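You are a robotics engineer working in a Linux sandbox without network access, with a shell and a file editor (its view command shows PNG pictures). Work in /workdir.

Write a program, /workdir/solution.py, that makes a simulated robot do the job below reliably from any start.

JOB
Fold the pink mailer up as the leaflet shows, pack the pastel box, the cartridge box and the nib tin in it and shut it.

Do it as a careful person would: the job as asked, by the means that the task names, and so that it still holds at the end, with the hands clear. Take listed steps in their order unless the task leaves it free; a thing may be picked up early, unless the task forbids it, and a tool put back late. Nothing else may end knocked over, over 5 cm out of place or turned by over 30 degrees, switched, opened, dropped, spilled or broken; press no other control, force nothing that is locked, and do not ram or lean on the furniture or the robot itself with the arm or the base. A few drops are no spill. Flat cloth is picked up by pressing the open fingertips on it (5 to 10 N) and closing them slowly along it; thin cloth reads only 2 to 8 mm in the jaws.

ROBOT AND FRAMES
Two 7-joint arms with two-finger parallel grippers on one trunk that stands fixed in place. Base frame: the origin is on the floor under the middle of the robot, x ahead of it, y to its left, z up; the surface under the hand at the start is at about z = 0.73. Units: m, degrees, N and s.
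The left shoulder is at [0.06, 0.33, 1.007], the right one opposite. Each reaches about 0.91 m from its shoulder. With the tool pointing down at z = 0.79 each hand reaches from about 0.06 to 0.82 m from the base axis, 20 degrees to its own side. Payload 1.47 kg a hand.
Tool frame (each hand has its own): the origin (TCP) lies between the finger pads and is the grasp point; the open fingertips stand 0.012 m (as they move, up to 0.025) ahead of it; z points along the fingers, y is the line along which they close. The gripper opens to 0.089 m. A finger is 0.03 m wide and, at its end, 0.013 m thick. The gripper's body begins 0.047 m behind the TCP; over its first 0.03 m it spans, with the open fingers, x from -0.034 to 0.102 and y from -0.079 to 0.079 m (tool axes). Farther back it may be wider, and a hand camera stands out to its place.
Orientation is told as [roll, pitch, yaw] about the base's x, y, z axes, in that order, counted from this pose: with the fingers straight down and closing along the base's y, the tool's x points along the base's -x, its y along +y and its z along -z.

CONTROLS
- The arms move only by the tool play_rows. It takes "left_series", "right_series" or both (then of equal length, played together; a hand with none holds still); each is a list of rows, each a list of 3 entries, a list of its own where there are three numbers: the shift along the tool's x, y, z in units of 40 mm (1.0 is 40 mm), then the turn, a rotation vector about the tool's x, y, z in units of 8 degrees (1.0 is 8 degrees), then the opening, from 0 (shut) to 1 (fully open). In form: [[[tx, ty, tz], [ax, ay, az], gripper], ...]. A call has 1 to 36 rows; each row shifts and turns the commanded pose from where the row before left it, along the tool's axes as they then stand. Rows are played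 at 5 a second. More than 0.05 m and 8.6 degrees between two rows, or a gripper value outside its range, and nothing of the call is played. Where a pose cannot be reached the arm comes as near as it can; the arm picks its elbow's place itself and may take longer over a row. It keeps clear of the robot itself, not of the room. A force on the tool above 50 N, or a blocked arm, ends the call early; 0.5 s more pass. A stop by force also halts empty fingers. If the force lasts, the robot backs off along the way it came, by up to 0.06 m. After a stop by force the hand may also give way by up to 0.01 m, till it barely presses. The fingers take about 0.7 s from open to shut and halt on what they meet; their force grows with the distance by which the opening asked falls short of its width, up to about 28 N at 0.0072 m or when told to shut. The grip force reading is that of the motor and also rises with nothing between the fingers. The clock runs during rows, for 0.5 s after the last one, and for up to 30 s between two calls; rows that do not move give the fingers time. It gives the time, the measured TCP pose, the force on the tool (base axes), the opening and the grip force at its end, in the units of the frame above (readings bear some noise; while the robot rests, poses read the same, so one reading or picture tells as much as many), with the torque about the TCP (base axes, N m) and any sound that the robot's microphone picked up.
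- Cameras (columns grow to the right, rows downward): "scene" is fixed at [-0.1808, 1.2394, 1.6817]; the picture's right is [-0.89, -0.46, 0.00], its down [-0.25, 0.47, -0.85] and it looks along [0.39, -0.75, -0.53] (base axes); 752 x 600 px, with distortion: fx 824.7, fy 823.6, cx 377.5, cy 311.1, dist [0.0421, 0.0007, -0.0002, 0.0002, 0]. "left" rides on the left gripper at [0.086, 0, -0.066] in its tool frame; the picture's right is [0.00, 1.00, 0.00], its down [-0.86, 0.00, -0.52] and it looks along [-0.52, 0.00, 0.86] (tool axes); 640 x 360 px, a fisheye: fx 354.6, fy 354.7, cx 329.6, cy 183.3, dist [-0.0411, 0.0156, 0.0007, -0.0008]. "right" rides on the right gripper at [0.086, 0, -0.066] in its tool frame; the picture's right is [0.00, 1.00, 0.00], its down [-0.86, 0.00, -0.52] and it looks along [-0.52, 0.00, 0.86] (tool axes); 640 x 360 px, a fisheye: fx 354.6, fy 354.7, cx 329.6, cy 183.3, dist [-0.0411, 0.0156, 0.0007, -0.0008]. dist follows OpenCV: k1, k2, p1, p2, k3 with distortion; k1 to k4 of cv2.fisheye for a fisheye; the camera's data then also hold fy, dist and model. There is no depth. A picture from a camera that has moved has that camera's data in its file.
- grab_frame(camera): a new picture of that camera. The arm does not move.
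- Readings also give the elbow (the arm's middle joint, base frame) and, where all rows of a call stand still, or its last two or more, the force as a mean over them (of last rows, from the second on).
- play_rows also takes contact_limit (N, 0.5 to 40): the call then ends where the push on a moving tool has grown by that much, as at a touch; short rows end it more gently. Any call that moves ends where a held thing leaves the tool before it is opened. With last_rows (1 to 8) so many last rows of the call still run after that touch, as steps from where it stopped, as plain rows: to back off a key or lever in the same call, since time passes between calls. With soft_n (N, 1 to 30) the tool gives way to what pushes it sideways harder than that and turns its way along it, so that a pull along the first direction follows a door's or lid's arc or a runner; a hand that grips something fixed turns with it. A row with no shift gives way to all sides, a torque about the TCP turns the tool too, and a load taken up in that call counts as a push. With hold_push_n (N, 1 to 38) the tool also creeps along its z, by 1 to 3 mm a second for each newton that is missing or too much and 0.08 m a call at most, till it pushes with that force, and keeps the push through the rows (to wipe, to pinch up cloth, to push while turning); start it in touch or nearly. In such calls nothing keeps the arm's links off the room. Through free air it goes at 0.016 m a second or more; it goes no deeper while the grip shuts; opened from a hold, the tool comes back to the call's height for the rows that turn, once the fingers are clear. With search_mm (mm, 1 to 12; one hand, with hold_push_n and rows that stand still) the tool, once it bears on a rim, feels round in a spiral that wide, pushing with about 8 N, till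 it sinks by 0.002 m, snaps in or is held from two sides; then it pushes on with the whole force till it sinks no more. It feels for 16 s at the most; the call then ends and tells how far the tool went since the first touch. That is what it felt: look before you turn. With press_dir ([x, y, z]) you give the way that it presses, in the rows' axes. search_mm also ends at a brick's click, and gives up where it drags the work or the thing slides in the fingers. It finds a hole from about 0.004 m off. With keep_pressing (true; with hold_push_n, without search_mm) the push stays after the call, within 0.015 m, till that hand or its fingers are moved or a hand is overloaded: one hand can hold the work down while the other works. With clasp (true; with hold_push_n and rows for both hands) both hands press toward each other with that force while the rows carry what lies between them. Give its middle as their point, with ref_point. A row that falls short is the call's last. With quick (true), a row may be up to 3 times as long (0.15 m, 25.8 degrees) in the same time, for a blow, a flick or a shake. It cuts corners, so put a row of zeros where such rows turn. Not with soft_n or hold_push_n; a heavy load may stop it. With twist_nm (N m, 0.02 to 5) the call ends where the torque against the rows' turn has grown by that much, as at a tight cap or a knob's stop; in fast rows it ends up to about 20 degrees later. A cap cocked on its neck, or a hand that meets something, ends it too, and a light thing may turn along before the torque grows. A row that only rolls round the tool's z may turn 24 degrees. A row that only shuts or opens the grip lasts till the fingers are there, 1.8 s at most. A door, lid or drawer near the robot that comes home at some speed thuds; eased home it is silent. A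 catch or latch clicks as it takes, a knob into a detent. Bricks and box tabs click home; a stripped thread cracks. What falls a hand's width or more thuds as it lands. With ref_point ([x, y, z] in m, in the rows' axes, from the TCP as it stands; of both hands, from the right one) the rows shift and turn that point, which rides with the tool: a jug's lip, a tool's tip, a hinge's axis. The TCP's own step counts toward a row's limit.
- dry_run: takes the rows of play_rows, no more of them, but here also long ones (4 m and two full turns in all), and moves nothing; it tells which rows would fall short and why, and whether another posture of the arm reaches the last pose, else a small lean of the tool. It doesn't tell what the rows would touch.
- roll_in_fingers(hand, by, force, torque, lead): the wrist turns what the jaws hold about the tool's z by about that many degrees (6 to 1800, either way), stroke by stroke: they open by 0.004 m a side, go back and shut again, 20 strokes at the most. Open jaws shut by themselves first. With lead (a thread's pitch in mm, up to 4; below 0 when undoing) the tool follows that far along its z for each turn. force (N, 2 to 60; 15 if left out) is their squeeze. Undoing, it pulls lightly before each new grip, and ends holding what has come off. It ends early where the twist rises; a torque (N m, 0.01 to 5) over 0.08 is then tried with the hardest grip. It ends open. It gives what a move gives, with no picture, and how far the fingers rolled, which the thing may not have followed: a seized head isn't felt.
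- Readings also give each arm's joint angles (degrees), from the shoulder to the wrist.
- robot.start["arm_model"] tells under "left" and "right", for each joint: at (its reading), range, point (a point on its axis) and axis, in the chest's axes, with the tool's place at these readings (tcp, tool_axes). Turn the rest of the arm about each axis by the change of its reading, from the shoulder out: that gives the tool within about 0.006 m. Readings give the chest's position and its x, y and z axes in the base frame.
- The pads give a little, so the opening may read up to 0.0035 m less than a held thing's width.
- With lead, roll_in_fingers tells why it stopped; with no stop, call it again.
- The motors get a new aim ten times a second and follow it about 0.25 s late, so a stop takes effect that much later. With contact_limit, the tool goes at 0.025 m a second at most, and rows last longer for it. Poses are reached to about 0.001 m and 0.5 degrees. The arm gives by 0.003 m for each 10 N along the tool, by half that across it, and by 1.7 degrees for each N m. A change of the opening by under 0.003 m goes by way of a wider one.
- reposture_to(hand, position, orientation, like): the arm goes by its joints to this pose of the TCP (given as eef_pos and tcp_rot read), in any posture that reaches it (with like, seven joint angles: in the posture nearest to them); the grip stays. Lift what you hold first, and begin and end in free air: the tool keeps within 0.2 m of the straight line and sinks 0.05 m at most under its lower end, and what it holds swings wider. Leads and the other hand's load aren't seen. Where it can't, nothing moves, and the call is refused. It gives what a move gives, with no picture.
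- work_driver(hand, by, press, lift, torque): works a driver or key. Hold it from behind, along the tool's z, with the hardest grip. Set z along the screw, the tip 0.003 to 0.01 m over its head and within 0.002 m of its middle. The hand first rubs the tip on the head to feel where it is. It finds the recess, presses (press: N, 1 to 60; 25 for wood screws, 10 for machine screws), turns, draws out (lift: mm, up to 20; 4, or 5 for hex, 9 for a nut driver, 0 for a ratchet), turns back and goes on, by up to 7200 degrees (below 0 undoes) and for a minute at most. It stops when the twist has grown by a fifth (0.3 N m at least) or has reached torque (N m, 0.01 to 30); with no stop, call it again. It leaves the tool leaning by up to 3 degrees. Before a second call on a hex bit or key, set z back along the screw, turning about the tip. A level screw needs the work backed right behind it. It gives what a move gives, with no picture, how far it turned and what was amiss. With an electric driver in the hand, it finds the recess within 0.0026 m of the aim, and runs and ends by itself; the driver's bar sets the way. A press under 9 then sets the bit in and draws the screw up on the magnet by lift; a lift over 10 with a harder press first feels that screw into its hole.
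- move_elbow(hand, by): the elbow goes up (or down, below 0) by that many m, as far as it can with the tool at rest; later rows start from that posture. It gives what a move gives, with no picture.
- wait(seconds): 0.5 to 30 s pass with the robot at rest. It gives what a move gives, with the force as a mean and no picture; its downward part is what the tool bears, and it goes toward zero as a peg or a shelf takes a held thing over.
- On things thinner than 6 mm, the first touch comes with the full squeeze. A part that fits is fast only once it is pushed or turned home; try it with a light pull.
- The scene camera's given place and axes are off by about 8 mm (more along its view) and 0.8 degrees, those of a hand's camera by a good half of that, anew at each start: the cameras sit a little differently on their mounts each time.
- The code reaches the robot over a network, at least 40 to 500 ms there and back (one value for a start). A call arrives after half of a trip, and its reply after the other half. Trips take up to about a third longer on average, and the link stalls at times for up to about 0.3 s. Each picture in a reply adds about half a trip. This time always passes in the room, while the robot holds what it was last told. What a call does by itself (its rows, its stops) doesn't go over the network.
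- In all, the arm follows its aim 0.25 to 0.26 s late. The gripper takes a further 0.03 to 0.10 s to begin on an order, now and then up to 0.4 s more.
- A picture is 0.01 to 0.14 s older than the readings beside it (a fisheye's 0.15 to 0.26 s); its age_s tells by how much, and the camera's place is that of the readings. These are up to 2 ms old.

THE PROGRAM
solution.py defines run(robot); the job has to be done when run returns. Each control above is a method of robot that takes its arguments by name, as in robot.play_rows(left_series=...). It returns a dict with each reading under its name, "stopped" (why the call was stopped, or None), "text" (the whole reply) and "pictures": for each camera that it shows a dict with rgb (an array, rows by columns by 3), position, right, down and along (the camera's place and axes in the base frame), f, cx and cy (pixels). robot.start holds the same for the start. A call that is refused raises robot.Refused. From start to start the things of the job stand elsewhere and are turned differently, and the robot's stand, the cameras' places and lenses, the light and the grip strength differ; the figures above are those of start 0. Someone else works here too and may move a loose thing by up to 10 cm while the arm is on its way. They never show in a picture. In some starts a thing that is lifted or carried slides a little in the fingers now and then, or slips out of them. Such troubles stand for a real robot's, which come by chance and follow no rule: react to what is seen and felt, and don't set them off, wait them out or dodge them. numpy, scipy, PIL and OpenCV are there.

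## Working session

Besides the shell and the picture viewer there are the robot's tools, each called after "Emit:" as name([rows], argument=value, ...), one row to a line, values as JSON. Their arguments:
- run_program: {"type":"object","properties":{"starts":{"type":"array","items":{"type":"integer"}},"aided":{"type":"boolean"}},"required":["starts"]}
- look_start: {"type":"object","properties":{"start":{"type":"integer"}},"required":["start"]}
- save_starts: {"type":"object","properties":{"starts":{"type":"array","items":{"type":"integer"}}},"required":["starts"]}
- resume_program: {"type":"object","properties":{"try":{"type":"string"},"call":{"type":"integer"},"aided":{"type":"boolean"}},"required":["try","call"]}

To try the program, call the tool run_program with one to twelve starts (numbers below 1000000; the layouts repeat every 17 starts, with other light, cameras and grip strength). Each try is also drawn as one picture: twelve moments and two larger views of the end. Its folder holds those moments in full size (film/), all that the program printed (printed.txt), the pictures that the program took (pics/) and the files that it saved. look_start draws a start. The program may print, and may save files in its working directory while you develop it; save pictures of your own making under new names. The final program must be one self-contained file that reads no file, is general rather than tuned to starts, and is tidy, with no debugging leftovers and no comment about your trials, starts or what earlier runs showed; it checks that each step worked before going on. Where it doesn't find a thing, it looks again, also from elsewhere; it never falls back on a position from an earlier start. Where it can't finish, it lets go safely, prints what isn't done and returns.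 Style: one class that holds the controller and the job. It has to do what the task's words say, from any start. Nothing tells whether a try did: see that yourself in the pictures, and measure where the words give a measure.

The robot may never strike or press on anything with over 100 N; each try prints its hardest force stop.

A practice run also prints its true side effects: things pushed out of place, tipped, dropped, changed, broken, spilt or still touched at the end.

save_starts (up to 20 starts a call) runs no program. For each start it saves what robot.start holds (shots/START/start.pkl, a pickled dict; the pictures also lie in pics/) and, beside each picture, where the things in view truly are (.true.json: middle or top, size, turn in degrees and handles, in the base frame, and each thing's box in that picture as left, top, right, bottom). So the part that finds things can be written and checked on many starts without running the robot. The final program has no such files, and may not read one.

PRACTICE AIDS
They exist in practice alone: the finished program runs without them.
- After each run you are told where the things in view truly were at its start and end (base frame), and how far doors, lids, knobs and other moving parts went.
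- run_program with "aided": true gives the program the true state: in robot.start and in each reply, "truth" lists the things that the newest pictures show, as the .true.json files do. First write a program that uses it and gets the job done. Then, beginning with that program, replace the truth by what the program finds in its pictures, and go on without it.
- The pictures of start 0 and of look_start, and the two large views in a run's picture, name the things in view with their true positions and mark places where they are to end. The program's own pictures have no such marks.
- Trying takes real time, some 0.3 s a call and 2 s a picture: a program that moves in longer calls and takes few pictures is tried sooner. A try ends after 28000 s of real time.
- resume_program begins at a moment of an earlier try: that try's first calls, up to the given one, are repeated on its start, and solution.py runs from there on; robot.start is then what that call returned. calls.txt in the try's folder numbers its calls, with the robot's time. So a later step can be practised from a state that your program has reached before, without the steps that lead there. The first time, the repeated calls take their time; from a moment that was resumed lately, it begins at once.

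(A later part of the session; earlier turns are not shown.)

```bash
cd /workdir && sed -n 1,420p job.py
```

```text
import re
from collections import namedtuple
from contextlib import suppress
from itertools import product

import cv2
import numpy as np
from scipy import ndimage
from scipy.optimize import minimize
from scipy.spatial.transform import Rotation

Pose = namedtuple('Pose', 'p R gap step', defaults=(25,))
Frame = namedtuple('Frame', 'origin axes')
Picture = namedtuple('Picture', 'hand lens camera tint kind blush')

HANDS = ('left', 'right')
OTHER = {'left': 'right', 'right': 'left'}
SIDE = {'left': -1, 'right': 1}
SHOULDER = {'left': np.array([60., 330., 0.]), 'right': np.array([60., -330., 0.])}
UP = np.array([0., 0., 1.])
TOOL_DOWN = np.diag([-1., 1., -1.])
OPEN = 88.8
CARD = 2.6
LID_LEAN = 6

THINGS = {'pastel box': (78, 50, 18), 'cartridge box': (58, 40, 17), 'nib tin': (60, 36, 17)}

# The flat blank in mm: x to its right side, y toward its lid, from the middle of its floor.
# Each panel has its parent and its outline, which runs anticlockwise and begins with the crease.
PANELS = {
    'floor': (None, [(-88, -49), (88, -49), (88, 49), (-88, 49)]),
    'front wall': ('floor', [(85, -49), (-85, -49), (-85, -104), (-10, -104), (-7, -97), (0, -94), (7, -97), (10, -104),
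                             (85, -104)]),
    'back wall': ('floor', [(-85, 49), (85, 49), (85, 104), (-85, 104)]),
    'lid': ('back wall', [(-77.3, 104), (77.3, 104), (77.3, 198.5), (-77.3, 198.5)]),
    'tuck': ('lid', [(-73, 198.5), (73, 198.5), (73, 228), (70.5, 238), (63, 245.5), (53, 248), (-53, 248), (-63, 245.5),
                     (-70.5, 238), (-73, 228)]),
    'right front ear': ('front wall', [(85, -51.5), (85, -102), (106, -100.5), (130, -85), (130, -56), (126, -52)]),
    'right back ear': ('back wall', [(85, 102), (85, 51.5), (126, 52), (130, 56), (130, 85), (106, 100.5)]),
    'right outer wall': ('floor', [(88, 50), (88, -50), (143, -50), (143, 50)]),
    'right wall top': ('right outer wall', [(143, 46.5), (143, -46.5), (150, -46.5), (150, 46.5)]),
    'right inner wall': ('right wall top', [(150, 46.5), (150, -46.5), (203.5, -43), (203.5, -10), (205.5, -9), (205.5, 9),
                                            (203.5, 10), (203.5, 43)]),
    'right wing': ('lid', [(77.3, 192), (77.3, 107), (92, 110), (107, 124), (123.5, 148), (123.5, 177)])}
PANELS.update({name.replace('right', 'left'):
               (parent.replace('right', 'left'), [(-x, y) for x, y in ring[1::-1] + ring[:1:-1]])
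               for name, (parent, ring) in PANELS.items() if 'right' in name})
HALF_OUTLINE = [(85, -104), (85, -102), (106, -100.5), (130, -85), (130, -51), (143, -50), (150, -46.5), (203.5, -43),
                (203.5, 43), (150, 46.5), (143, 50), (130, 51), (130, 85), (106, 100.5), (85, 103), (77.3, 107),
                (92, 110), (107, 124), (123.5, 148), (123.5, 177), (77.3, 192), (73, 198.5), (73, 228), (67, 242),
                (53, 248)]
OUTLINE = np.array(HALF_OUTLINE + [(-x, y) for x, y in HALF_OUTLINE[::-1]])
# Where a finger can push the blank: x, y, the middle heading of the push and how far it may stray from that.
PINS = [(145, 57.3, 225, 45), (145, -57.3, 135, 45), (112, 108, 182, 42), (92.3, 198.8, 216, 36), (183, 51.5, 266, 10),
        (183, -51.5, 94, 10), (45, -110.8, 90, 10), (30, 254.8, 270, 10), (218.5, 28, 180, 10), (218.5, -28, 180, 10)]
BALANCE = 49j
GYRATION = 122
CELL = 4
MAP_CORNER = 100 - 800j
MAP_SHAPE = (250, 400)
MAP = MAP_CORNER + CELL * (np.arange(MAP_SHAPE[0])[:, None] + 0.5 + 1j * (np.arange(MAP_SHAPE[1]) + 0.5))


def require(condition, trouble):
    if not condition:
        raise RuntimeError(trouble)


def vec(*values):
    return np.array(values, float)


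def cos(angle):
    return np.cos(np.radians(angle))


def sin(angle):
    return np.sin(np.radians(angle))


def heading(angle):
    return vec(cos(angle), sin(angle), 0)


def azimuth(v):
    return np.degrees(np.arctan2(v[1], v[0]))


def wrap(angle):
    return (angle + 180) % 360 - 180


def flat(v):
    """A point or direction as a complex number in the table's plane."""
    return complex(v[0], v[1])


def turn(axis, angle):
    return Rotation.from_rotvec(np.asarray(axis, float) * angle, degrees=True).as_matrix()


def rotvec(R):
    return Rotation.from_matrix(R).as_rotvec(degrees=True)


def ahead(gap):
    """How far the fingertips stand ahead of the TCP at this opening."""
    return np.sqrt(55 ** 2 - (gap / 2 - 8.9) ** 2) - 29.85


def tip(pose):
    return pose.p + pose.R[:, 2] * ahead(pose.gap)


def shifted(pose, by, step=25):
    return Pose(pose.p + by, pose.R, pose.gap, step)


def point(frame, *local):
    return frame.origin + frame.axes @ vec(*local)


def inner(frame, x, y, angle):
    """A frame that stands at (x, y) of another, turned by the angle."""
    return Frame(point(frame, x, y, 0), frame.axes @ turn(UP, angle))


def stance(frame, spot, camera, lean=(0, 0), gap=0, part=(0, 0), step=25):
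    """The pose that puts a part of the fingertips (an offset from their middle) on a spot of the frame.

    camera is the heading of the camera's side, lean how far the wrist leans toward the frame's x and y.
    """
    side, up = frame.axes @ heading(camera), frame.axes[:, 2]
    tilt = turn(np.cross(up, frame.axes @ vec(*lean, 0)), 1)
    R = tilt @ np.stack([side, np.cross(side, up), -up], 1)
    return Pose(point(frame, *spot) - tilt @ frame.axes @ vec(*part, 0) - R[:, 2] * ahead(gap), R, gap, step)


def swung(pose, hinge, angle, step=25):
    """The pose carried round a crease: the frame's y axis, turning from its x toward its z."""
    spin, pivot = turn(np.cross(hinge.axes[:, 0], hinge.axes[:, 2]), angle), point(hinge, 0, 0, CARD / 2)
    return Pose(pivot + spin @ (pose.p - pivot), spin @ pose.R, pose.gap, step)


def on_flap(angle, length, depth):
    """Where an upright finger's inner edge stands to hold a flap at this angle, reaching so deep past its end."""
    reach = (length * cos(angle), length * sin(angle) - depth) if angle < 90 else \
        ((length - depth) * cos(angle), (length - depth) * sin(angle))
    return reach[0] + CARD / 2 * sin(angle), 0, reach[1] + CARD / 2 * (1 - cos(angle))


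def along_outline(corners, spacing):
    """Evenly spaced points round a polygon, as complex numbers."""
    ring = np.r_[corners, corners[:1]] @ (1, 1j)
    run = np.r_[0, np.cumsum(abs(np.diff(ring)))]
    return np.interp(np.arange(0, run[-1], spacing), run, ring)


def footprint(frame, outline, margin=0):
    """The cells of the map that an outline in this frame covers, or comes within the margin of."""
    cells = (flat(frame.origin) + flat(frame.axes[:, 0]) * (outline @ (1, 1j)) - MAP_CORNER) / CELL
    mask = cv2.fillPoly(np.zeros(MAP_SHAPE, np.uint8), [np.c_[cells.imag, cells.real].astype(np.int32)], 1)
    return distances(mask > 0) <= margin


def sample_map(chart, spots):
    cells = (np.asarray(spots) - MAP_CORNER) / CELL
    return chart[np.clip(cells.real.astype(int), 0, MAP_SHAPE[0] - 1), np.clip(cells.imag.astype(int), 0, MAP_SHAPE[1] - 1)]


def distances(mask):
    return CELL * ndimage.distance_transform_edt(~mask)


def base_of(name):
    return vec((1, 1), (1, -1), (-1, -1), (-1, 1)) * THINGS[name][:2] / 2


def edge_marks(spacing):
    """Points along all panels' edges: each one's panel, its place and the edge's direction."""
    marks = []
    for number, (_, ring) in enumerate(PANELS.values()):
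        for a, b in zip(ring, ring[1:] + ring[:1]):
            edge = vec(*b, 0) - vec(*a, 0)
            count = max(1, round(np.linalg.norm(edge) / spacing))
            marks += [(number, vec(*a, 0) + edge * (k + 0.5) / count, edge / np.linalg.norm(edge)) for k in range(count)]
    return [np.array(column) for column in zip(*marks)]


MARK_PANEL, MARK_PLACE, MARK_WAY = edge_marks(5)


def panel_frames(box, folds):
    """The origins and axes that carry the flat panels to their places, for these angles of the creases."""
    frames = {None: Frame(point(box, 0, 0, CARD / 2), box.axes)}
    for name, (parent, ring) in PANELS.items():
        start, crease = vec(*ring[0], 0), vec(*ring[1], 0) - vec(*ring[0], 0)
        frames[name] = frames[parent]
        if folds.get(name):
            spin = turn(crease / np.linalg.norm(crease), folds[name])
            frames[name] = Frame(point(frames[parent], *(start - spin @ start)), frames[parent].axes @ spin)
    return Frame(*(np.array(column[1:]) for column in zip(*frames.values())))


def project(picture, mount, points):
    """The pixels of points in a hand's fisheye, whose mount is off by this shift and turn."""
    f, fy, cx, cy, dist = picture.lens
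    seen = ((points - picture.camera.origin) @ picture.camera.axes - mount[:3]) @ turn(mount[3:], 1)
    radius = np.hypot(seen[..., 0], seen[..., 1]) + 1e-9
    angle = np.arctan2(radius, seen[..., 2])
    angle *= np.polyval([*dist[::-1], 1], np.minimum(angle, 1.4) ** 2)
    return seen[..., :2] * (angle / radius)[..., None] * (f, fy) + (cx, cy)


def mark_pixels(picture, mount, frames, ahead_by=0):
    """Where the edge marks show, each on the face turned to the camera, and which face that is."""
    facing = np.sign(((picture.camera.origin - frames.origin) * frames.axes[:, :, 2]).sum(1))[MARK_PANEL]
    places = MARK_PLACE + ahead_by * MARK_WAY + np.outer(facing, UP * CARD / 2)
    return project(picture, mount, frames.origin[MARK_PANEL] + np.einsum('nij,nj->ni', frames.axes[MARK_PANEL], places)), facing


def silhouette(picture, pixels):
    mask = np.zeros(picture.kind.shape, np.uint8)
    for number in range(len(PANELS)):
        cv2.fillPoly(mask, [np.round(8 * pixels[MARK_PANEL == number]).astype(np.int32)], 1, shift=3)
    return mask


def sample(image, pixels, order=0):
    return ndimage.map_coordinates(image, [pixels[..., 1], pixels[..., 0]], order=order)


def match_edges(picture, mount, frames, reach):
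    """Pairs marks on the mailer's silhouette with steps from pink to wood: gives the marks, normals and pixels."""
    pixels, facing = mark_pixels(picture, mount, frames)
    way = mark_pixels(picture, mount, frames, 1)[0] - pixels
    normals = way[:, ::-1] * (-1, 1) * (facing / np.linalg.norm(way, axis=1))[:, None]
    mask = silhouette(picture, pixels)
    marks = np.flatnonzero(sum(sample(mask, pixels + k * normals) for k in (2.5, 4, 6)) == 0)
    offsets = np.arange(-reach - 6, reach + 7)
    lines = pixels[marks, None] + offsets[:, None] * normals[marks, None]
    kind, blush = sample(picture.kind, lines), sample(picture.blush, lines, 1)
    slope = np.maximum(0, np.roll(blush, 1, 1) - np.roll(blush, -1, 1))
    step = (np.roll(kind, 3, 1) > 0) & (np.roll(kind, -5, 1) < 0) & (abs(offsets) <= reach)
    merit = step * slope * (1 - 0.5 * (offsets / reach) ** 2)
    around = slope ** 2 * (abs(offsets - offsets[merit.argmax(1), None]) <= 2)
    found = merit.max(1, initial=0) > 0
    marks, shift = marks[found], around[found] @ offsets / around[found].sum(1)
    return marks, normals[marks], pixels[marks] + shift[:, None] * normals[marks]


def coloured(picture, name, glare):
    """The pixels that have a thing's colour; with glare, also the whitish ones that adjoin them."""
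    red, blue, light = np.moveaxis(picture.tint, -1, 0)
    mask = {'pastel box': (blue > 0.45) & (red < -0.26) & (light > -1.2),
            'cartridge box': (red > -0.33) & ((blue < -0.28) | (red < -0.11) & (blue < 0.2) & (light > 0.3)) & (red < 0.05),
            'nib tin': (red < -0.44) & (blue < 0.27) & (light > -1)}[name]
    if glare:
        mask = ndimage.binary_dilation(mask, iterations=30, mask=(red < -0.09) & (light > -0.4))
    return cv2.morphologyEx(mask.astype(np.uint8), cv2.MORPH_CLOSE, np.ones((5, 5), np.uint8))


def pushes():
    """Each push of the blank: the finger's spot, its way in, the push's direction and the blank's turn per mm."""
    found = []
    for x, y, middle, spread in PINS:
        for angle in np.linspace(middle - spread, middle + spread, 2 * (spread // 10) + 1):
            push = np.array([complex(x, y), complex(cos(middle), sin(middle)), complex(cos(angle), sin(angle))])
            found += [push, -push.conj()]
    spot, inward, direction = np.array(found).T
    return spot, inward, direction, ((spot - BALANCE).conj() * direction).imag / GYRATION ** 2


def pushed(middle, yaw, direction, curve, length):
    """Where a push leaves the blank's middle of balance, and its yaw in radians."""
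    swing = curve * length
    return middle + direction * np.exp(1j * (yaw + swing / 2)) * length * np.sinc(swing / 2 / np.pi), yaw + swing


class MailerJob:
    def __init__(self, robot):
        self.robot = robot
        self.reply = robot.start
        self.aim = {hand: self.measured(hand) for hand in HANDS}
        self.table = Frame(vec(0, 0, 730), np.eye(3))
        self.wood = {}
        self.mount = {hand: np.zeros(6) for hand in HANDS}
        self.box = None
        self.folds = {}
        self.things = {}
        self.parked = set()
        self.busy = set()
        self.load = {}
        self.clicks = 0

    # Controller

    def measured(self, hand):
        R = Rotation.from_euler('xyz', self.reply[hand + '_tcp_rot'], degrees=True).as_matrix() @ TOOL_DOWN
        return Pose(1000 * vec(*self.reply[hand + '_eef_pos']), R, 1000 * self.reply[hand + '_finger_gap'])

    def force(self, hand):
        return vec(*self.reply.get(hand + '_mean force', self.reply[hand + '_contact_force']))

    def route(self, hand, poses, swing=6):
        """One pose a row, from the present aim through the given poses."""
        path = [self.aim[hand]]
        for goal in poses:
            start = path[-1]
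            spin = rotvec(start.R.T @ goal.R)
            rows = max(np.linalg.norm(goal.p - start.p) / goal.step, np.linalg.norm(spin) / swing)
            rows = max(1, int(np.ceil(rows - 1e-3)))
            path += [Pose(start.p + (goal.p - start.p) * k / rows, start.R @ turn(spin, k / rows), goal.gap, goal.step)
                     for k in range(1, rows + 1)]
        return path[1:]

    def rows(self, hand, path):
        return [[(a.R.T @ (b.p - a.p) / 40).tolist(), (rotvec(a.R.T @ b.R) / 8).tolist(),
                 float(np.clip(b.gap / OPEN, 0, 1))] for a, b in zip([self.aim[hand]] + path, path)]

    def slacken(self, *hands):
        """After a stop the robot aims at the poses where the hands are."""
        for hand in hands:
            self.aim[hand] = self.measured(hand)._replace(gap=self.aim[hand].gap)

    def send(self, hand, path, **options):
        """Plays the rows; gives why they ended early, if they did."""
        self.reply = self.robot.play_rows(**{hand + '_series': self.rows(hand, path)}, **options)
        self.clicks += 'click' in self.reply['text']
        self.aim[hand] = path[-1]
        if self.reply['stopped']:
            self.slacken(*HANDS)
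        elif 'short by' in self.reply['text']:
            self.slacken(hand)
            return 'out of reach'
        return self.reply['stopped']

    def move(self, hand, *poses, swing=6, rest=0, **options):
        """Moves through the poses; gives None, or why the hand did not get there.

        Any stop slackens both hands, so a holding hand then takes up its aim again. The move goes on where card only slid
        off a finger, and once after a jolt from a loose thing.
        """
        path, jolts = self.route(hand, poses, swing), 0
        path += [path[-1]] * rest
        for _ in range(12):
            holding = self.aim[OTHER[hand]]
            trouble = self.send(hand, path[:36], **options)
            stopped, text = self.reply['stopped'], self.reply['text']
            if stopped and OTHER[hand] in self.busy:
                self.send(OTHER[hand], self.route(OTHER[hand], [self.aim[OTHER[hand]]] * 5 + [holding._replace(step=4)]))
            if hand in self.load and abs(self.measured(hand).gap - self.load[hand]) > 6:
                del self.load[hand]
                return 'dropped'
            row = re.search(r'row (\d+).*(left the tool|after the stop\);)', text) if stopped else None
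            jolts += bool(row) and row[2] != 'left the tool'
            if row and jolts < 2:
                remaining = path[min(int(row[1]), len(path)) - 1:]
                path = self.route(hand, [remaining[0]._replace(step=min(8, remaining[0].step))], swing) + remaining[1:]
            elif stopped or len(path) <= 36:
                return trouble
            else:
                path = self.route(hand, path[36:], swing)
        return 'stopped again and again'

    def home(self, hand, pose):
        """Goes to a pose in free air by the joints, in the arm's natural posture."""
        outward = azimuth(pose.p - SHOULDER[hand])
        like = [SIDE[hand] * outward, 10, 0, 120, 0, 50, -SIDE[hand] * wrap(azimuth(pose.R[:, 0]) - outward)]
        angles = Rotation.from_matrix(pose.R @ TOOL_DOWN).as_euler('xyz', degrees=True)
        pose = pose._replace(gap=self.aim[hand].gap)
        with suppress(self.robot.Refused):
            self.reply = self.robot.reposture_to(hand=hand, position=(pose.p / 1000).tolist(),
                                                 orientation=angles.tolist(), like=like)
            self.aim[hand] = pose
            if not self.reply['stopped'] and np.linalg.norm(self.measured(hand).p - pose.p) < 10:
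                return
            self.slacken(*HANDS)
        self.move(hand, pose)

    def upright(self, hand, pose, height):
        axis = np.cross(pose.R[:, 2], -UP)
        R = turn(axis / max(np.linalg.norm(axis), 1e-9), np.degrees(np.arccos(min(1, -pose.R[2, 2])))) @ pose.R
        spot = tip(pose)
        spot[2] = max(spot[2], self.table.origin[2] + height)
        reach = (spot - SHOULDER[hand]) * (1, 1, 0)
        spot -= reach * max(0, 1 - (700 - max(0, spot[2] - 830) / 3) / np.linalg.norm(reach))
        return Pose(spot + UP * ahead(pose.gap), R, pose.gap, 50)

    def fly(self, hand, goal, height, later=0, rest=0):
        """Rises to the height, turns the way that the wrist allows, crosses over and eases down to the goal."""
        a, b = self.upright(hand, self.aim[hand], height), self.upright(hand, goal, height)
        out_a, out_b = azimuth(a.p - SHOULDER[hand]), azimuth(b.p - SHOULDER[hand])
        twist = -SIDE[hand] * self.reply[hand + '_joint angles'][6]
        twist += wrap(azimuth(a.R[:, 0]) - out_a - twist)
        spin = wrap(azimuth(b.R[:, 0]) + later - out_b) - later - twist + wrap(out_b - out_a)
        rows = int(max(1, np.ceil(abs(spin) / 22), np.ceil(np.linalg.norm(b.p - a.p) / 50)))
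        across = [Pose(a.p + (b.p - a.p) * k / rows, turn(UP, spin * k / rows) @ a.R, goal.gap, 50)
                  for k in range(1, rows + 1)]
        drop = tip(b)[2] - tip(goal)[2]
        down = [shifted(goal, UP * rise, 45) for rise in (drop, 70, 40, 20, 7, 0) if rise <= drop + 1e-6]
        return self.move(hand, a, a, *across, *down, swing=22.5, rest=rest, quick=True)

    def splay(self, hand):
        """How far the upper arm has rolled from its natural posture; far from it, joints run out of range."""
        return abs(self.reply[hand + '_joint angles'][2])

    def make_way(self, hand):
        """Takes an idle hand far to its own side, where the arm also has room to swing back into its natural posture."""
        rest = stance(self.table, (400, -430 * SIDE[hand], 280), -90 * SIDE[hand], gap=OPEN)
        if hand not in self.busy:
            if np.linalg.norm(self.aim[hand].p - rest.p) > 20:
                self.fly(hand, rest, 280)
            if self.splay(hand) > 24:
                self.home(hand, rest)

    def limber(self, hand, limit=45):
        if self.splay(hand) > limit:
            self.make_way(hand)
```

```bash
cd /workdir && sed -n 420,760p job.py
```

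```text
    def trim(self, hand, pose):
        """Stands truly at a pose in free air; gives the offset of the aim that this takes."""
        offset = np.zeros(3)
        for _ in range(3):
            self.move(hand, shifted(pose, offset, pose.step), rest=1)
            miss = pose.p - self.measured(hand).p
            if np.linalg.norm(miss) < 1.2:
                break
            offset += np.clip(miss, -5, 5)
        return offset

    def land(self, hand, pose, sink):
        """The poses that set the fingers down gently and push them in by sink, without a sideways thrust."""
        back = heading(azimuth(SHOULDER[hand] - pose.p))
        return [shifted(pose, 5 * UP, 8), shifted(pose, -2 * UP, 2), shifted(pose, (0.3 * back - UP) * sink, 2.5)]

    def hold(self, hand, pose, height, push=28):
        """Pins the card to the table with the shut fingers."""
        self.busy.add(hand)
        self.fly(hand, shifted(pose, -100 * pose.R[:, 2]), height)
        self.move(hand, shifted(pose, -20 * pose.R[:, 2], 20), *self.land(hand, pose, 5), rest=1)
        for tries in range(6):
            felt = self.force(hand)
            if tries > 1 and abs(felt[2] - push) < 5:
                break
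            more = vec(felt[0] / 4, felt[1] / 4, (felt[2] - push) / 3)
            self.move(hand, shifted(self.aim[hand], np.clip(more, -6, 6), 2.5), rest=1)

    def dwell(self, seconds):
        """A crease takes its set only if it is held for a while."""
        self.reply = self.robot.wait(seconds=seconds)

    def press(self, hand, toward, newtons, give=0.4, most=12):
        """Moves on toward something till it pushes back with this force; tells whether it does."""
        for _ in range(6):
            missing = newtons + self.force(hand) @ toward
            if abs(missing) < np.clip(0.2 * newtons, 1, 3):
                return True
            more = np.clip(missing * give, -3, min(3, most))
            most -= more
            if abs(more) < 0.2 or self.move(hand, shifted(self.aim[hand], toward * more, 1.5), rest=2):
                break
        return False

    # Seeing

    def picture(self, hand):
        return self.develop(hand, self.robot.grab_frame(camera=hand)['pictures'][hand])

    def develop(self, hand, shot):
        """Tells each pixel's tint against the table's wood, and whether it is pink (1), wood (-1) or neither."""
        rgb = shot['rgb'].astype(np.float32) + 4
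        red, green, blue = np.moveaxis(np.log(cv2.GaussianBlur(rgb, (0, 0), 0.8)), -1, 0)
        tint = np.dstack([red - green, blue - green, green])
        if hand not in self.wood:
            self.wood[hand] = np.median(tint[(red - blue > 0.35) & (green - blue > 0.12) & (red - green > 0.08)], 0)
        tint -= self.wood[hand]
        lit = tint[..., 2] > -1.1
        pink = lit & (abs(tint[..., 0] - 0.15) < 0.25) & (abs(tint[..., 1] - 0.39) < 0.19)
        wood = lit & (abs(tint[..., 0] - 0.03) < 0.14) & (abs(tint[..., 1]) < 0.18)
        camera = Frame(1000 * vec(*shot['position']), np.c_[shot['right'], shot['down'], shot['along']])
        return Picture(hand, [shot[key] for key in ('f', 'fy', 'cx', 'cy', 'dist')], camera, tint,
                       pink.astype(np.int8) - wood, rgb[..., 2] - rgb[..., 1] * np.exp(self.wood[hand][1]))

    def from_above(self, picture, image, height=0):
        """An image of the picture's size, laid out on the map of the table."""
        spots = np.dstack([MAP.real, MAP.imag, np.full(MAP_SHAPE, self.table.origin[2] + height)])
        return sample(image, project(picture, self.mount[picture.hand], spots))

    def agreement(self, pictures, box, folds):
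        """How many more pink pixels than wood pixels the mailer would cover."""
        frames = panel_frames(box, folds)
        return sum(int(p.kind[silhouette(p, mark_pixels(p, self.mount[p.hand], frames)[0]) > 0].sum()) for p in pictures)

    def search(self, pictures, guesses):
        """The mailer's rough place: the best that a climb from any of the guesses (x, y, yaw) leads to."""
        def climb(guess, rounds):
            return minimize(lambda place: -self.agreement(pictures, inner(self.table, *place), self.folds), guess,
                            method='Nelder-Mead', options={'maxfev': rounds, 'xatol': 1, 'fatol': 50, 'initial_simplex':
                                                           guess + np.r_[np.zeros((1, 3)), np.diag([30, 30, 12])]})
        best = min((climb(vec(*guess), 45) for guess in guesses), key=lambda result: result.fun)
        return inner(self.table, *climb(best.x, 120).x)

    def fit(self, sittings, slack=None, calibrate=False):
        """Fits the mailer's edges to pictures; gives the share of found edges that agree, and its place's doubt in mm.

        Each sitting is a rough place and the pictures taken of it there; the last one tells where it is now.
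        slack holds how many degrees each crease may be off. With calibrate, the cameras' mounts are fitted too.
        """
        slack = slack or {}
        places = [(*box.origin[:2], azimuth(box.axes[:, 0])) for box, _ in sittings]
        state = np.r_[self.mount['left'], self.mount['right'], [self.folds.get(name, 0) for name in slack], np.ravel(places)]
        expected = np.r_[np.zeros(12), state[12:]]
        spread = np.r_[([4] * 3 + [0.45] * 3) * 2, list(slack.values()), [15, 15, 6] * len(places)]
        free = np.arange(0 if calibrate else 12, len(state))

        def views(state):
            folds = {**self.folds, **dict(zip(slack, state[12:]))}
            for place, (_, pictures) in zip(state[12 + len(slack):].reshape(-1, 3), sittings):
                frames = panel_frames(inner(self.table, *place), folds)
                yield from ((p, state[:12].reshape(2, 6)[HANDS.index(p.hand)], frames) for p in pictures)

        def misses(state):
            return np.concatenate([((mark_pixels(*view)[0][marks] - pixels) * normals).sum(1)
                                   for view, (marks, normals, pixels) in zip(views(state), matches)])
        for reach in (18, 14, 10, 7, 5, 4, 4):
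            matches = [match_edges(*view, reach) for view in views(state)]
            miss = misses(state)
            slopes = np.stack([misses(state + 0.1 * (np.arange(len(state)) == k)) - miss for k in free], 1) / 0.1
            step = np.zeros(len(free))
            for _ in range(4):
                weight = 1 / (1 + ((miss + slopes @ step) * 5 / reach) ** 2)
                doubt = np.linalg.inv((slopes.T * weight) @ slopes + np.diag(spread[free] ** -2.))
                step = -doubt @ ((slopes.T * weight) @ miss + ((state - expected) / spread ** 2)[free])
            state[free] += step
        self.mount = dict(zip(HANDS, state[:12].reshape(2, 6)))
        self.folds.update(zip(slack, state[12:]))
        self.box = inner(self.table, *state[-3:])
        self.debug = state, matches, misses(state), np.sqrt(np.diag(doubt))
        matches = [match_edges(*view, 14) for view in views(state)]
        miss = misses(state)
        return (abs(miss) < 2).sum() / (len(miss) + 1), np.sqrt(np.diag(doubt)[-3:] @ (1, 1, 2))

    def find_thing(self, pictures, name, likeness=0.75, rise=0):
        """A thing's frame on the table, from the coloured patch that is most like its silhouette; None if none is."""
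        size = vec(*THINGS[name])
        corners = np.array([(x, y, z) for x, y in base_of(name) for z in (rise, rise + size[2])])
        best = likeness, None
        for picture, glare in product(pictures, (False, True)):
            labels = cv2.connectedComponents(coloured(picture, name, glare))[1]
            spread = self.from_above(picture, labels, size[2])
            for label in np.flatnonzero(abs(np.bincount(spread.ravel()) * CELL ** 2 / size[0] / size[1] - 1.35) < 0.7):
                if glare and coloured(picture, name, False)[labels == label].mean() < 0.25:
                    continue
                hull = cv2.convexHull(np.argwhere(labels == label)[:, ::-1].astype(np.float32))
                middle = MAP[spread == label].mean()

                def unlikeness(place):
                    frame = inner(self.table, *place)
                    pixels = project(picture, self.mount[picture.hand], frame.origin + corners @ frame.axes.T)
                    outline = cv2.convexHull(pixels.astype(np.float32))
                    shared = cv2.intersectConvexConvex(hull, outline)[0]
                    return -shared / (cv2.contourArea(hull) + cv2.contourArea(outline) - shared)
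                guess = min((vec(middle.real, middle.imag, yaw) for yaw in range(0, 180, 10)), key=unlikeness)
                result = minimize(unlikeness, guess, method='Nelder-Mead', options={
                    'xatol': 0.1, 'initial_simplex': guess + np.r_[np.zeros((1, 3)), np.diag([4, 4, 6])]})
                self.debug_all.append((-result.fun, result.x)) if hasattr(self, 'debug_all') else None
                if -result.fun > best[0]:
                    best = -result.fun, inner(self.table, *result.x)
        self.debug = best[0]
        return best[1]

    def snap(self, hand, pose, height):
        """Takes a picture from this pose, with the fingers open and the hand at rest."""
        self.fly(hand, pose._replace(gap=OPEN), height, rest=2)
        return self.picture(hand)

    def circle(self, middle, height):
        """Three pairs of pictures of the table round a spot, each pair with the hands turned another way."""
        pairs = []
        for along, camera in ((-170, 180), (0, 90), (70, 0)):
            for hand in HANDS:
                spot = (np.clip(middle.real + along, 310, 570), middle.imag - 175 * SIDE[hand], height)
                self.limber(hand, 40)
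                self.fly(hand, stance(self.table, spot, -SIDE[hand] * camera, gap=OPEN), height, rest=2)
            pairs.append([self.picture(hand) for hand in HANDS])
        return pairs

    def find_blank(self, pictures):
        """The flat blank's rough place: the pink patch that lies in the table's plane, so that all pictures agree on it."""
        votes = sum(self.from_above(p, p.kind) for p in pictures)
        labels, count = ndimage.label(votes > 1)
        require(count, 'the mailer is not to be seen')
        middle = MAP[labels == 1 + np.bincount(labels.ravel(), votes.ravel() ** 2)[1:].argmax()].mean()
        origins = {yaw: middle - BALANCE * flat(heading(yaw)) for yaw in range(0, 360, 45)}
        return self.search(pictures, [(origin.real, origin.imag, yaw) for yaw, origin in origins.items()])

    def calibrate(self, middle, height):
        """Finds the flat blank, and by it how the cameras truly sit on the hands; gives the pictures."""
        for _ in range(3):
            pairs = self.circle(middle, height)
            guess = self.find_blank(pairs[0] + pairs[1])
            sittings = [(self.search(pair, [(*guess.origin[:2], azimuth(guess.axes[:, 0]))]), pair) for pair in pairs]
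            share, doubt = self.fit(sittings, calibrate=True)
            if share > 0.8 and doubt < 2:
                return sum(pairs, [])
            self.mount = {hand: np.zeros(6) for hand in HANDS}
            middle, height = (middle + flat(guess.origin)) / 2, 300
        raise RuntimeError('the flat mailer was not found')

    def bare_table(self, pictures, height):
        """The cells of the map where most pictures show wood or the blank at this height."""
        blank, votes = footprint(self.box, OUTLINE, 40), 0
        for picture in pictures:
            dark = ndimage.label(picture.tint[..., 2] < -0.8)[0]
            fingers = ndimage.binary_dilation(np.isin(dark, dark[-1][dark[-1] > 0]), iterations=4)
            kind = self.from_above(picture, picture.kind, height)
            votes += self.from_above(picture, ~fingers, height) * np.where((kind < 0) | (kind > 0) & blank, 1, -1)
        return votes > 0

    def survey(self):
        """Finds the blank and the things, the table's front edge and all that stands in the way on it."""
        pictures = self.calibrate(500 - 65j, 300)
        for name in THINGS:
            self.things[name] = self.find_thing(pictures, name) or self.seek(name)
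        table = ndimage.binary_opening(self.bare_table(pictures, 0), np.ones((4, 4)))
        self.edge = np.median(MAP.real[table.argmax(0), 0][abs(MAP.imag[0] + 65) < 300]) - CELL / 2
        free = self.bare_table(pictures, 8) | (MAP.real < self.edge + 24) | footprint(self.box, OUTLINE)
        for name, frame in self.things.items():
            free |= footprint(frame, base_of(name), 16)
        self.blocked = ndimage.binary_opening(~free, np.ones((3, 3)))

    def seek(self, name, near=None):
        """Looks for a thing near where it was, and then all over the table."""
        spots = [] if near is None else [('left', near)]
        spots += [(hand, complex(x, -y * SIDE[hand])) for hand in HANDS for y in (100, 340) for x in (400, 620)]
        for hand, spot in spots:
            if hand in self.busy:
                continue
            frame = self.find_thing([self.overlook(hand, spot)], name)
            if frame:
                return frame
        raise RuntimeError(f'the {name} was not found')

    def overlook(self, hand, spot, height=280):
        """A picture of the table round a spot, from high on the hand's own side."""
        reach = spot - 90j * SIDE[hand] - flat(SHOULDER[hand])
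        spot = flat(SHOULDER[hand]) + reach * np.clip(abs(reach), 300, 590) / abs(reach)
        self.make_way(OTHER[hand])
        self.limber(hand)
        return self.snap(hand, stance(self.table, (spot.real, spot.imag, height), -90 * SIDE[hand]), height)

    def locate(self, hand, creases=(), y=-70):
        """Looks at the mailer from beside it: measures these creases and corrects its place."""
        self.limber(hand, 55)
        for lift in (0, 60, 110):
            pose = stance(self.half(hand), (140 + lift / 3, y, 185 + lift), y / 2)
            pictures = [self.snap(hand, pose, 110)]
            guess, known = self.box, dict(self.folds)
            for name in creases:
                self.folds[name] = max(self.folds[name] + np.arange(-120, 16, 5), key=lambda angle: self.agreement(
                    pictures, guess, {**self.folds, name: max(angle, -20)}) - 4 * abs(angle - self.folds[name]))
            if lift:
                guess = self.search(pictures, [(*guess.origin[:2], azimuth(guess.axes[:, 0]))])
            share, doubt = self.fit([(guess, pictures)], {name: 8 for name in self.folds})
            if share > 0.7 and doubt < 2.5:
                self.folds = {**known, **{name: self.folds[name] for name in creases}}
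                return
            self.box, self.folds = guess, known
        raise RuntimeError('the mailer was lost from sight')

    # Carrying the things

    def grip_pose(self, frame, size, grip, gap, rise=0, step=25):
        """The jaws across a thing's upper part; grip is their place along it and their lean along and across it."""
        along, lean, roll = grip
        height = max(size[2] - 8, 3 + 15 * sin(abs(lean)) + (size[1] / 2 + 20) * sin(abs(roll)))
        return stance(frame, (along, 0, height + rise), 0, (lean, roll), gap, step=step)

    def strain(self, hand, pose):
        """By how much a pose at the table overtaxes the arm or crowds the room, roughly in mm."""
        wrist = flat(tip(pose) - 295 * pose.R[:, 2] - SHOULDER[hand])
        twist = wrap(azimuth(pose.R[:, 0]) - np.angle(wrist, True))
        lens = flat(pose.p + pose.R @ (100, 0, -70))
        crowded = 40 - self.clearance(np.array(lens)) if lens.real > pose.p[0] + 30 else 0
        return sum(max(0, excess) for excess in (abs(wrist) - 685, 270 - abs(wrist), 2 * (abs(twist) - 150), crowded))

    def reckon_room(self, without=None):
        blocked = self.blocked.copy()
        for name, frame in self.things.items():
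            if name != without:
                blocked |= footprint(frame, base_of(name))
        self.room = np.where(blocked, CELL - distances(~blocked), distances(blocked))

    def parking(self, name, hand):
        """How well each cell of the map suits for a thing to wait in while the mailer is folded: 0 at best."""
        self.reckon_room(name)
        margins = [self.clearance(MAP + 30) - 46, self.clearance(MAP - 30) - 46, self.room - 60, MAP.real - self.edge - 80,
                   distances(footprint(self.box, OUTLINE)) - 70, sample_map(distances(self.blocked), MAP - 100j) - 30]
        for arm in {'left', hand}:
            reach = abs(MAP - 40j - flat(SHOULDER[arm]))
            margins += [685 - reach, reach - 320]
        apart = np.minimum(abs(MAP - self.site), abs(MAP - self.bench)) - 295
        return np.minimum(0, np.min(margins, 0)) + np.minimum(0, apart) * (1 if hand == 'left' else 0.02)

    def packing_grip(self, name):
        """The thing's frame, turned the better way for the grip by which it is packed, that grip and its strain."""
        size = THINGS[name]
        grip = size[0] / 2 - 20, 12, 0
        return min(((frame, grip, self.strain('left', self.grip_pose(frame, size, grip, OPEN)))
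                    for frame in (inner(self.things[name], 0, 0, flip) for flip in (0, 180))), key=lambda option: option[2])

    def plan_parking(self, name):
        """The hand, the frames from and to, and the grip that move a thing out of the way with the least strain."""
        size, options = THINGS[name], []
        for hand in HANDS:
            merit = self.parking(name, hand) - 0.01 * abs(MAP - flat(self.things[name].origin))
            spot = MAP.ravel()[merit.argmax()]
            for flip, yaw, lean, roll in product((0, 180), (-90, 90), (0, 12, -12, 22, -22, 30, -30), (0, 8, -8)):
                ends = inner(self.things[name], 0, 0, flip), inner(self.table, spot.real, spot.imag, yaw)
                cost = sum(self.strain(hand, self.grip_pose(end, size, (0, lean, roll), OPEN)) for end in ends)
                options.append((cost + 0.3 * abs(lean) + 2 * abs(roll) + 50 * (hand == 'right'), hand, *ends, (0, lean, roll)))
        return min(options, key=lambda option: option[0])[1:]

    def pick(self, hand, name, frame, grip, height):
        """Looks at a thing from close above and grips it; tells whether it is in the fingers."""
        size = THINGS[name]
        above = self.grip_pose(frame, size, (grip[0], 0, 0), OPEN, 105)
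        if self.strain(hand, above) > 0:
            above = self.grip_pose(frame, size, grip, OPEN, 105)
        seen = self.find_thing([self.snap(hand, above, height)], name)
        self.things[name] = seen or self.seek(name, flat(frame.origin))
        twist = wrap(2 * (azimuth(self.things[name].axes[:, 0]) - azimuth(frame.axes[:, 0]))) / 2
        if not seen or np.linalg.norm(seen.origin - frame.origin) > 20 or abs(twist) > 15:
            return False
        frame = Frame(seen.origin, frame.axes @ turn(UP, twist))
        self.move(hand, self.grip_pose(frame, size, grip, size[1] + 22, 60), self.grip_pose(frame, size, grip, size[1] + 22, 20))
        if not self.move(hand, self.grip_pose(frame, size, grip, size[1] + 22, step=5), contact_limit=8):
            self.move(hand, *(self.grip_pose(frame, size, grip, size[1] + slack) for slack in (8, -12)), rest=3)
            self.load[hand] = size[1]
            self.move(hand, shifted(self.aim[hand], 8 * UP, 8), shifted(self.aim[hand], 40 * UP, 16))
            if hand in self.load:
                return True
        self.move(hand, shifted(self.aim[hand]._replace(gap=size[1] + 22), 60 * UP, 15))
        return False

    def set_down(self, hand, frame, size, grip, rise, slide=0):
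        """Lowers the held thing to this height, slides it sideways and opens the fingers.

        Where it meets a neighbour on the way down, it feels for room to either side.
        """
        def held(aside, rise, step=4):
            return shifted(self.grip_pose(inner(frame, 0, aside, 0), size, grip, size[1] - 12, rise), offset, step)
        offset = self.trim(hand, self.grip_pose(frame, size, grip, size[1] - 12, 22))
        for aside in (0, -2.5, 2.5, -5):
            if aside:
                self.move(hand, shifted(self.aim[hand], 4 * UP, 4), held(aside, 22), rest=1)
            if not self.move(hand, held(aside, rise), contact_limit=6) or rise < 10:
                if slide:
                    self.move(hand, held(slide, rise, 3), held(slide, rise), held(slide - 1, rise))
```

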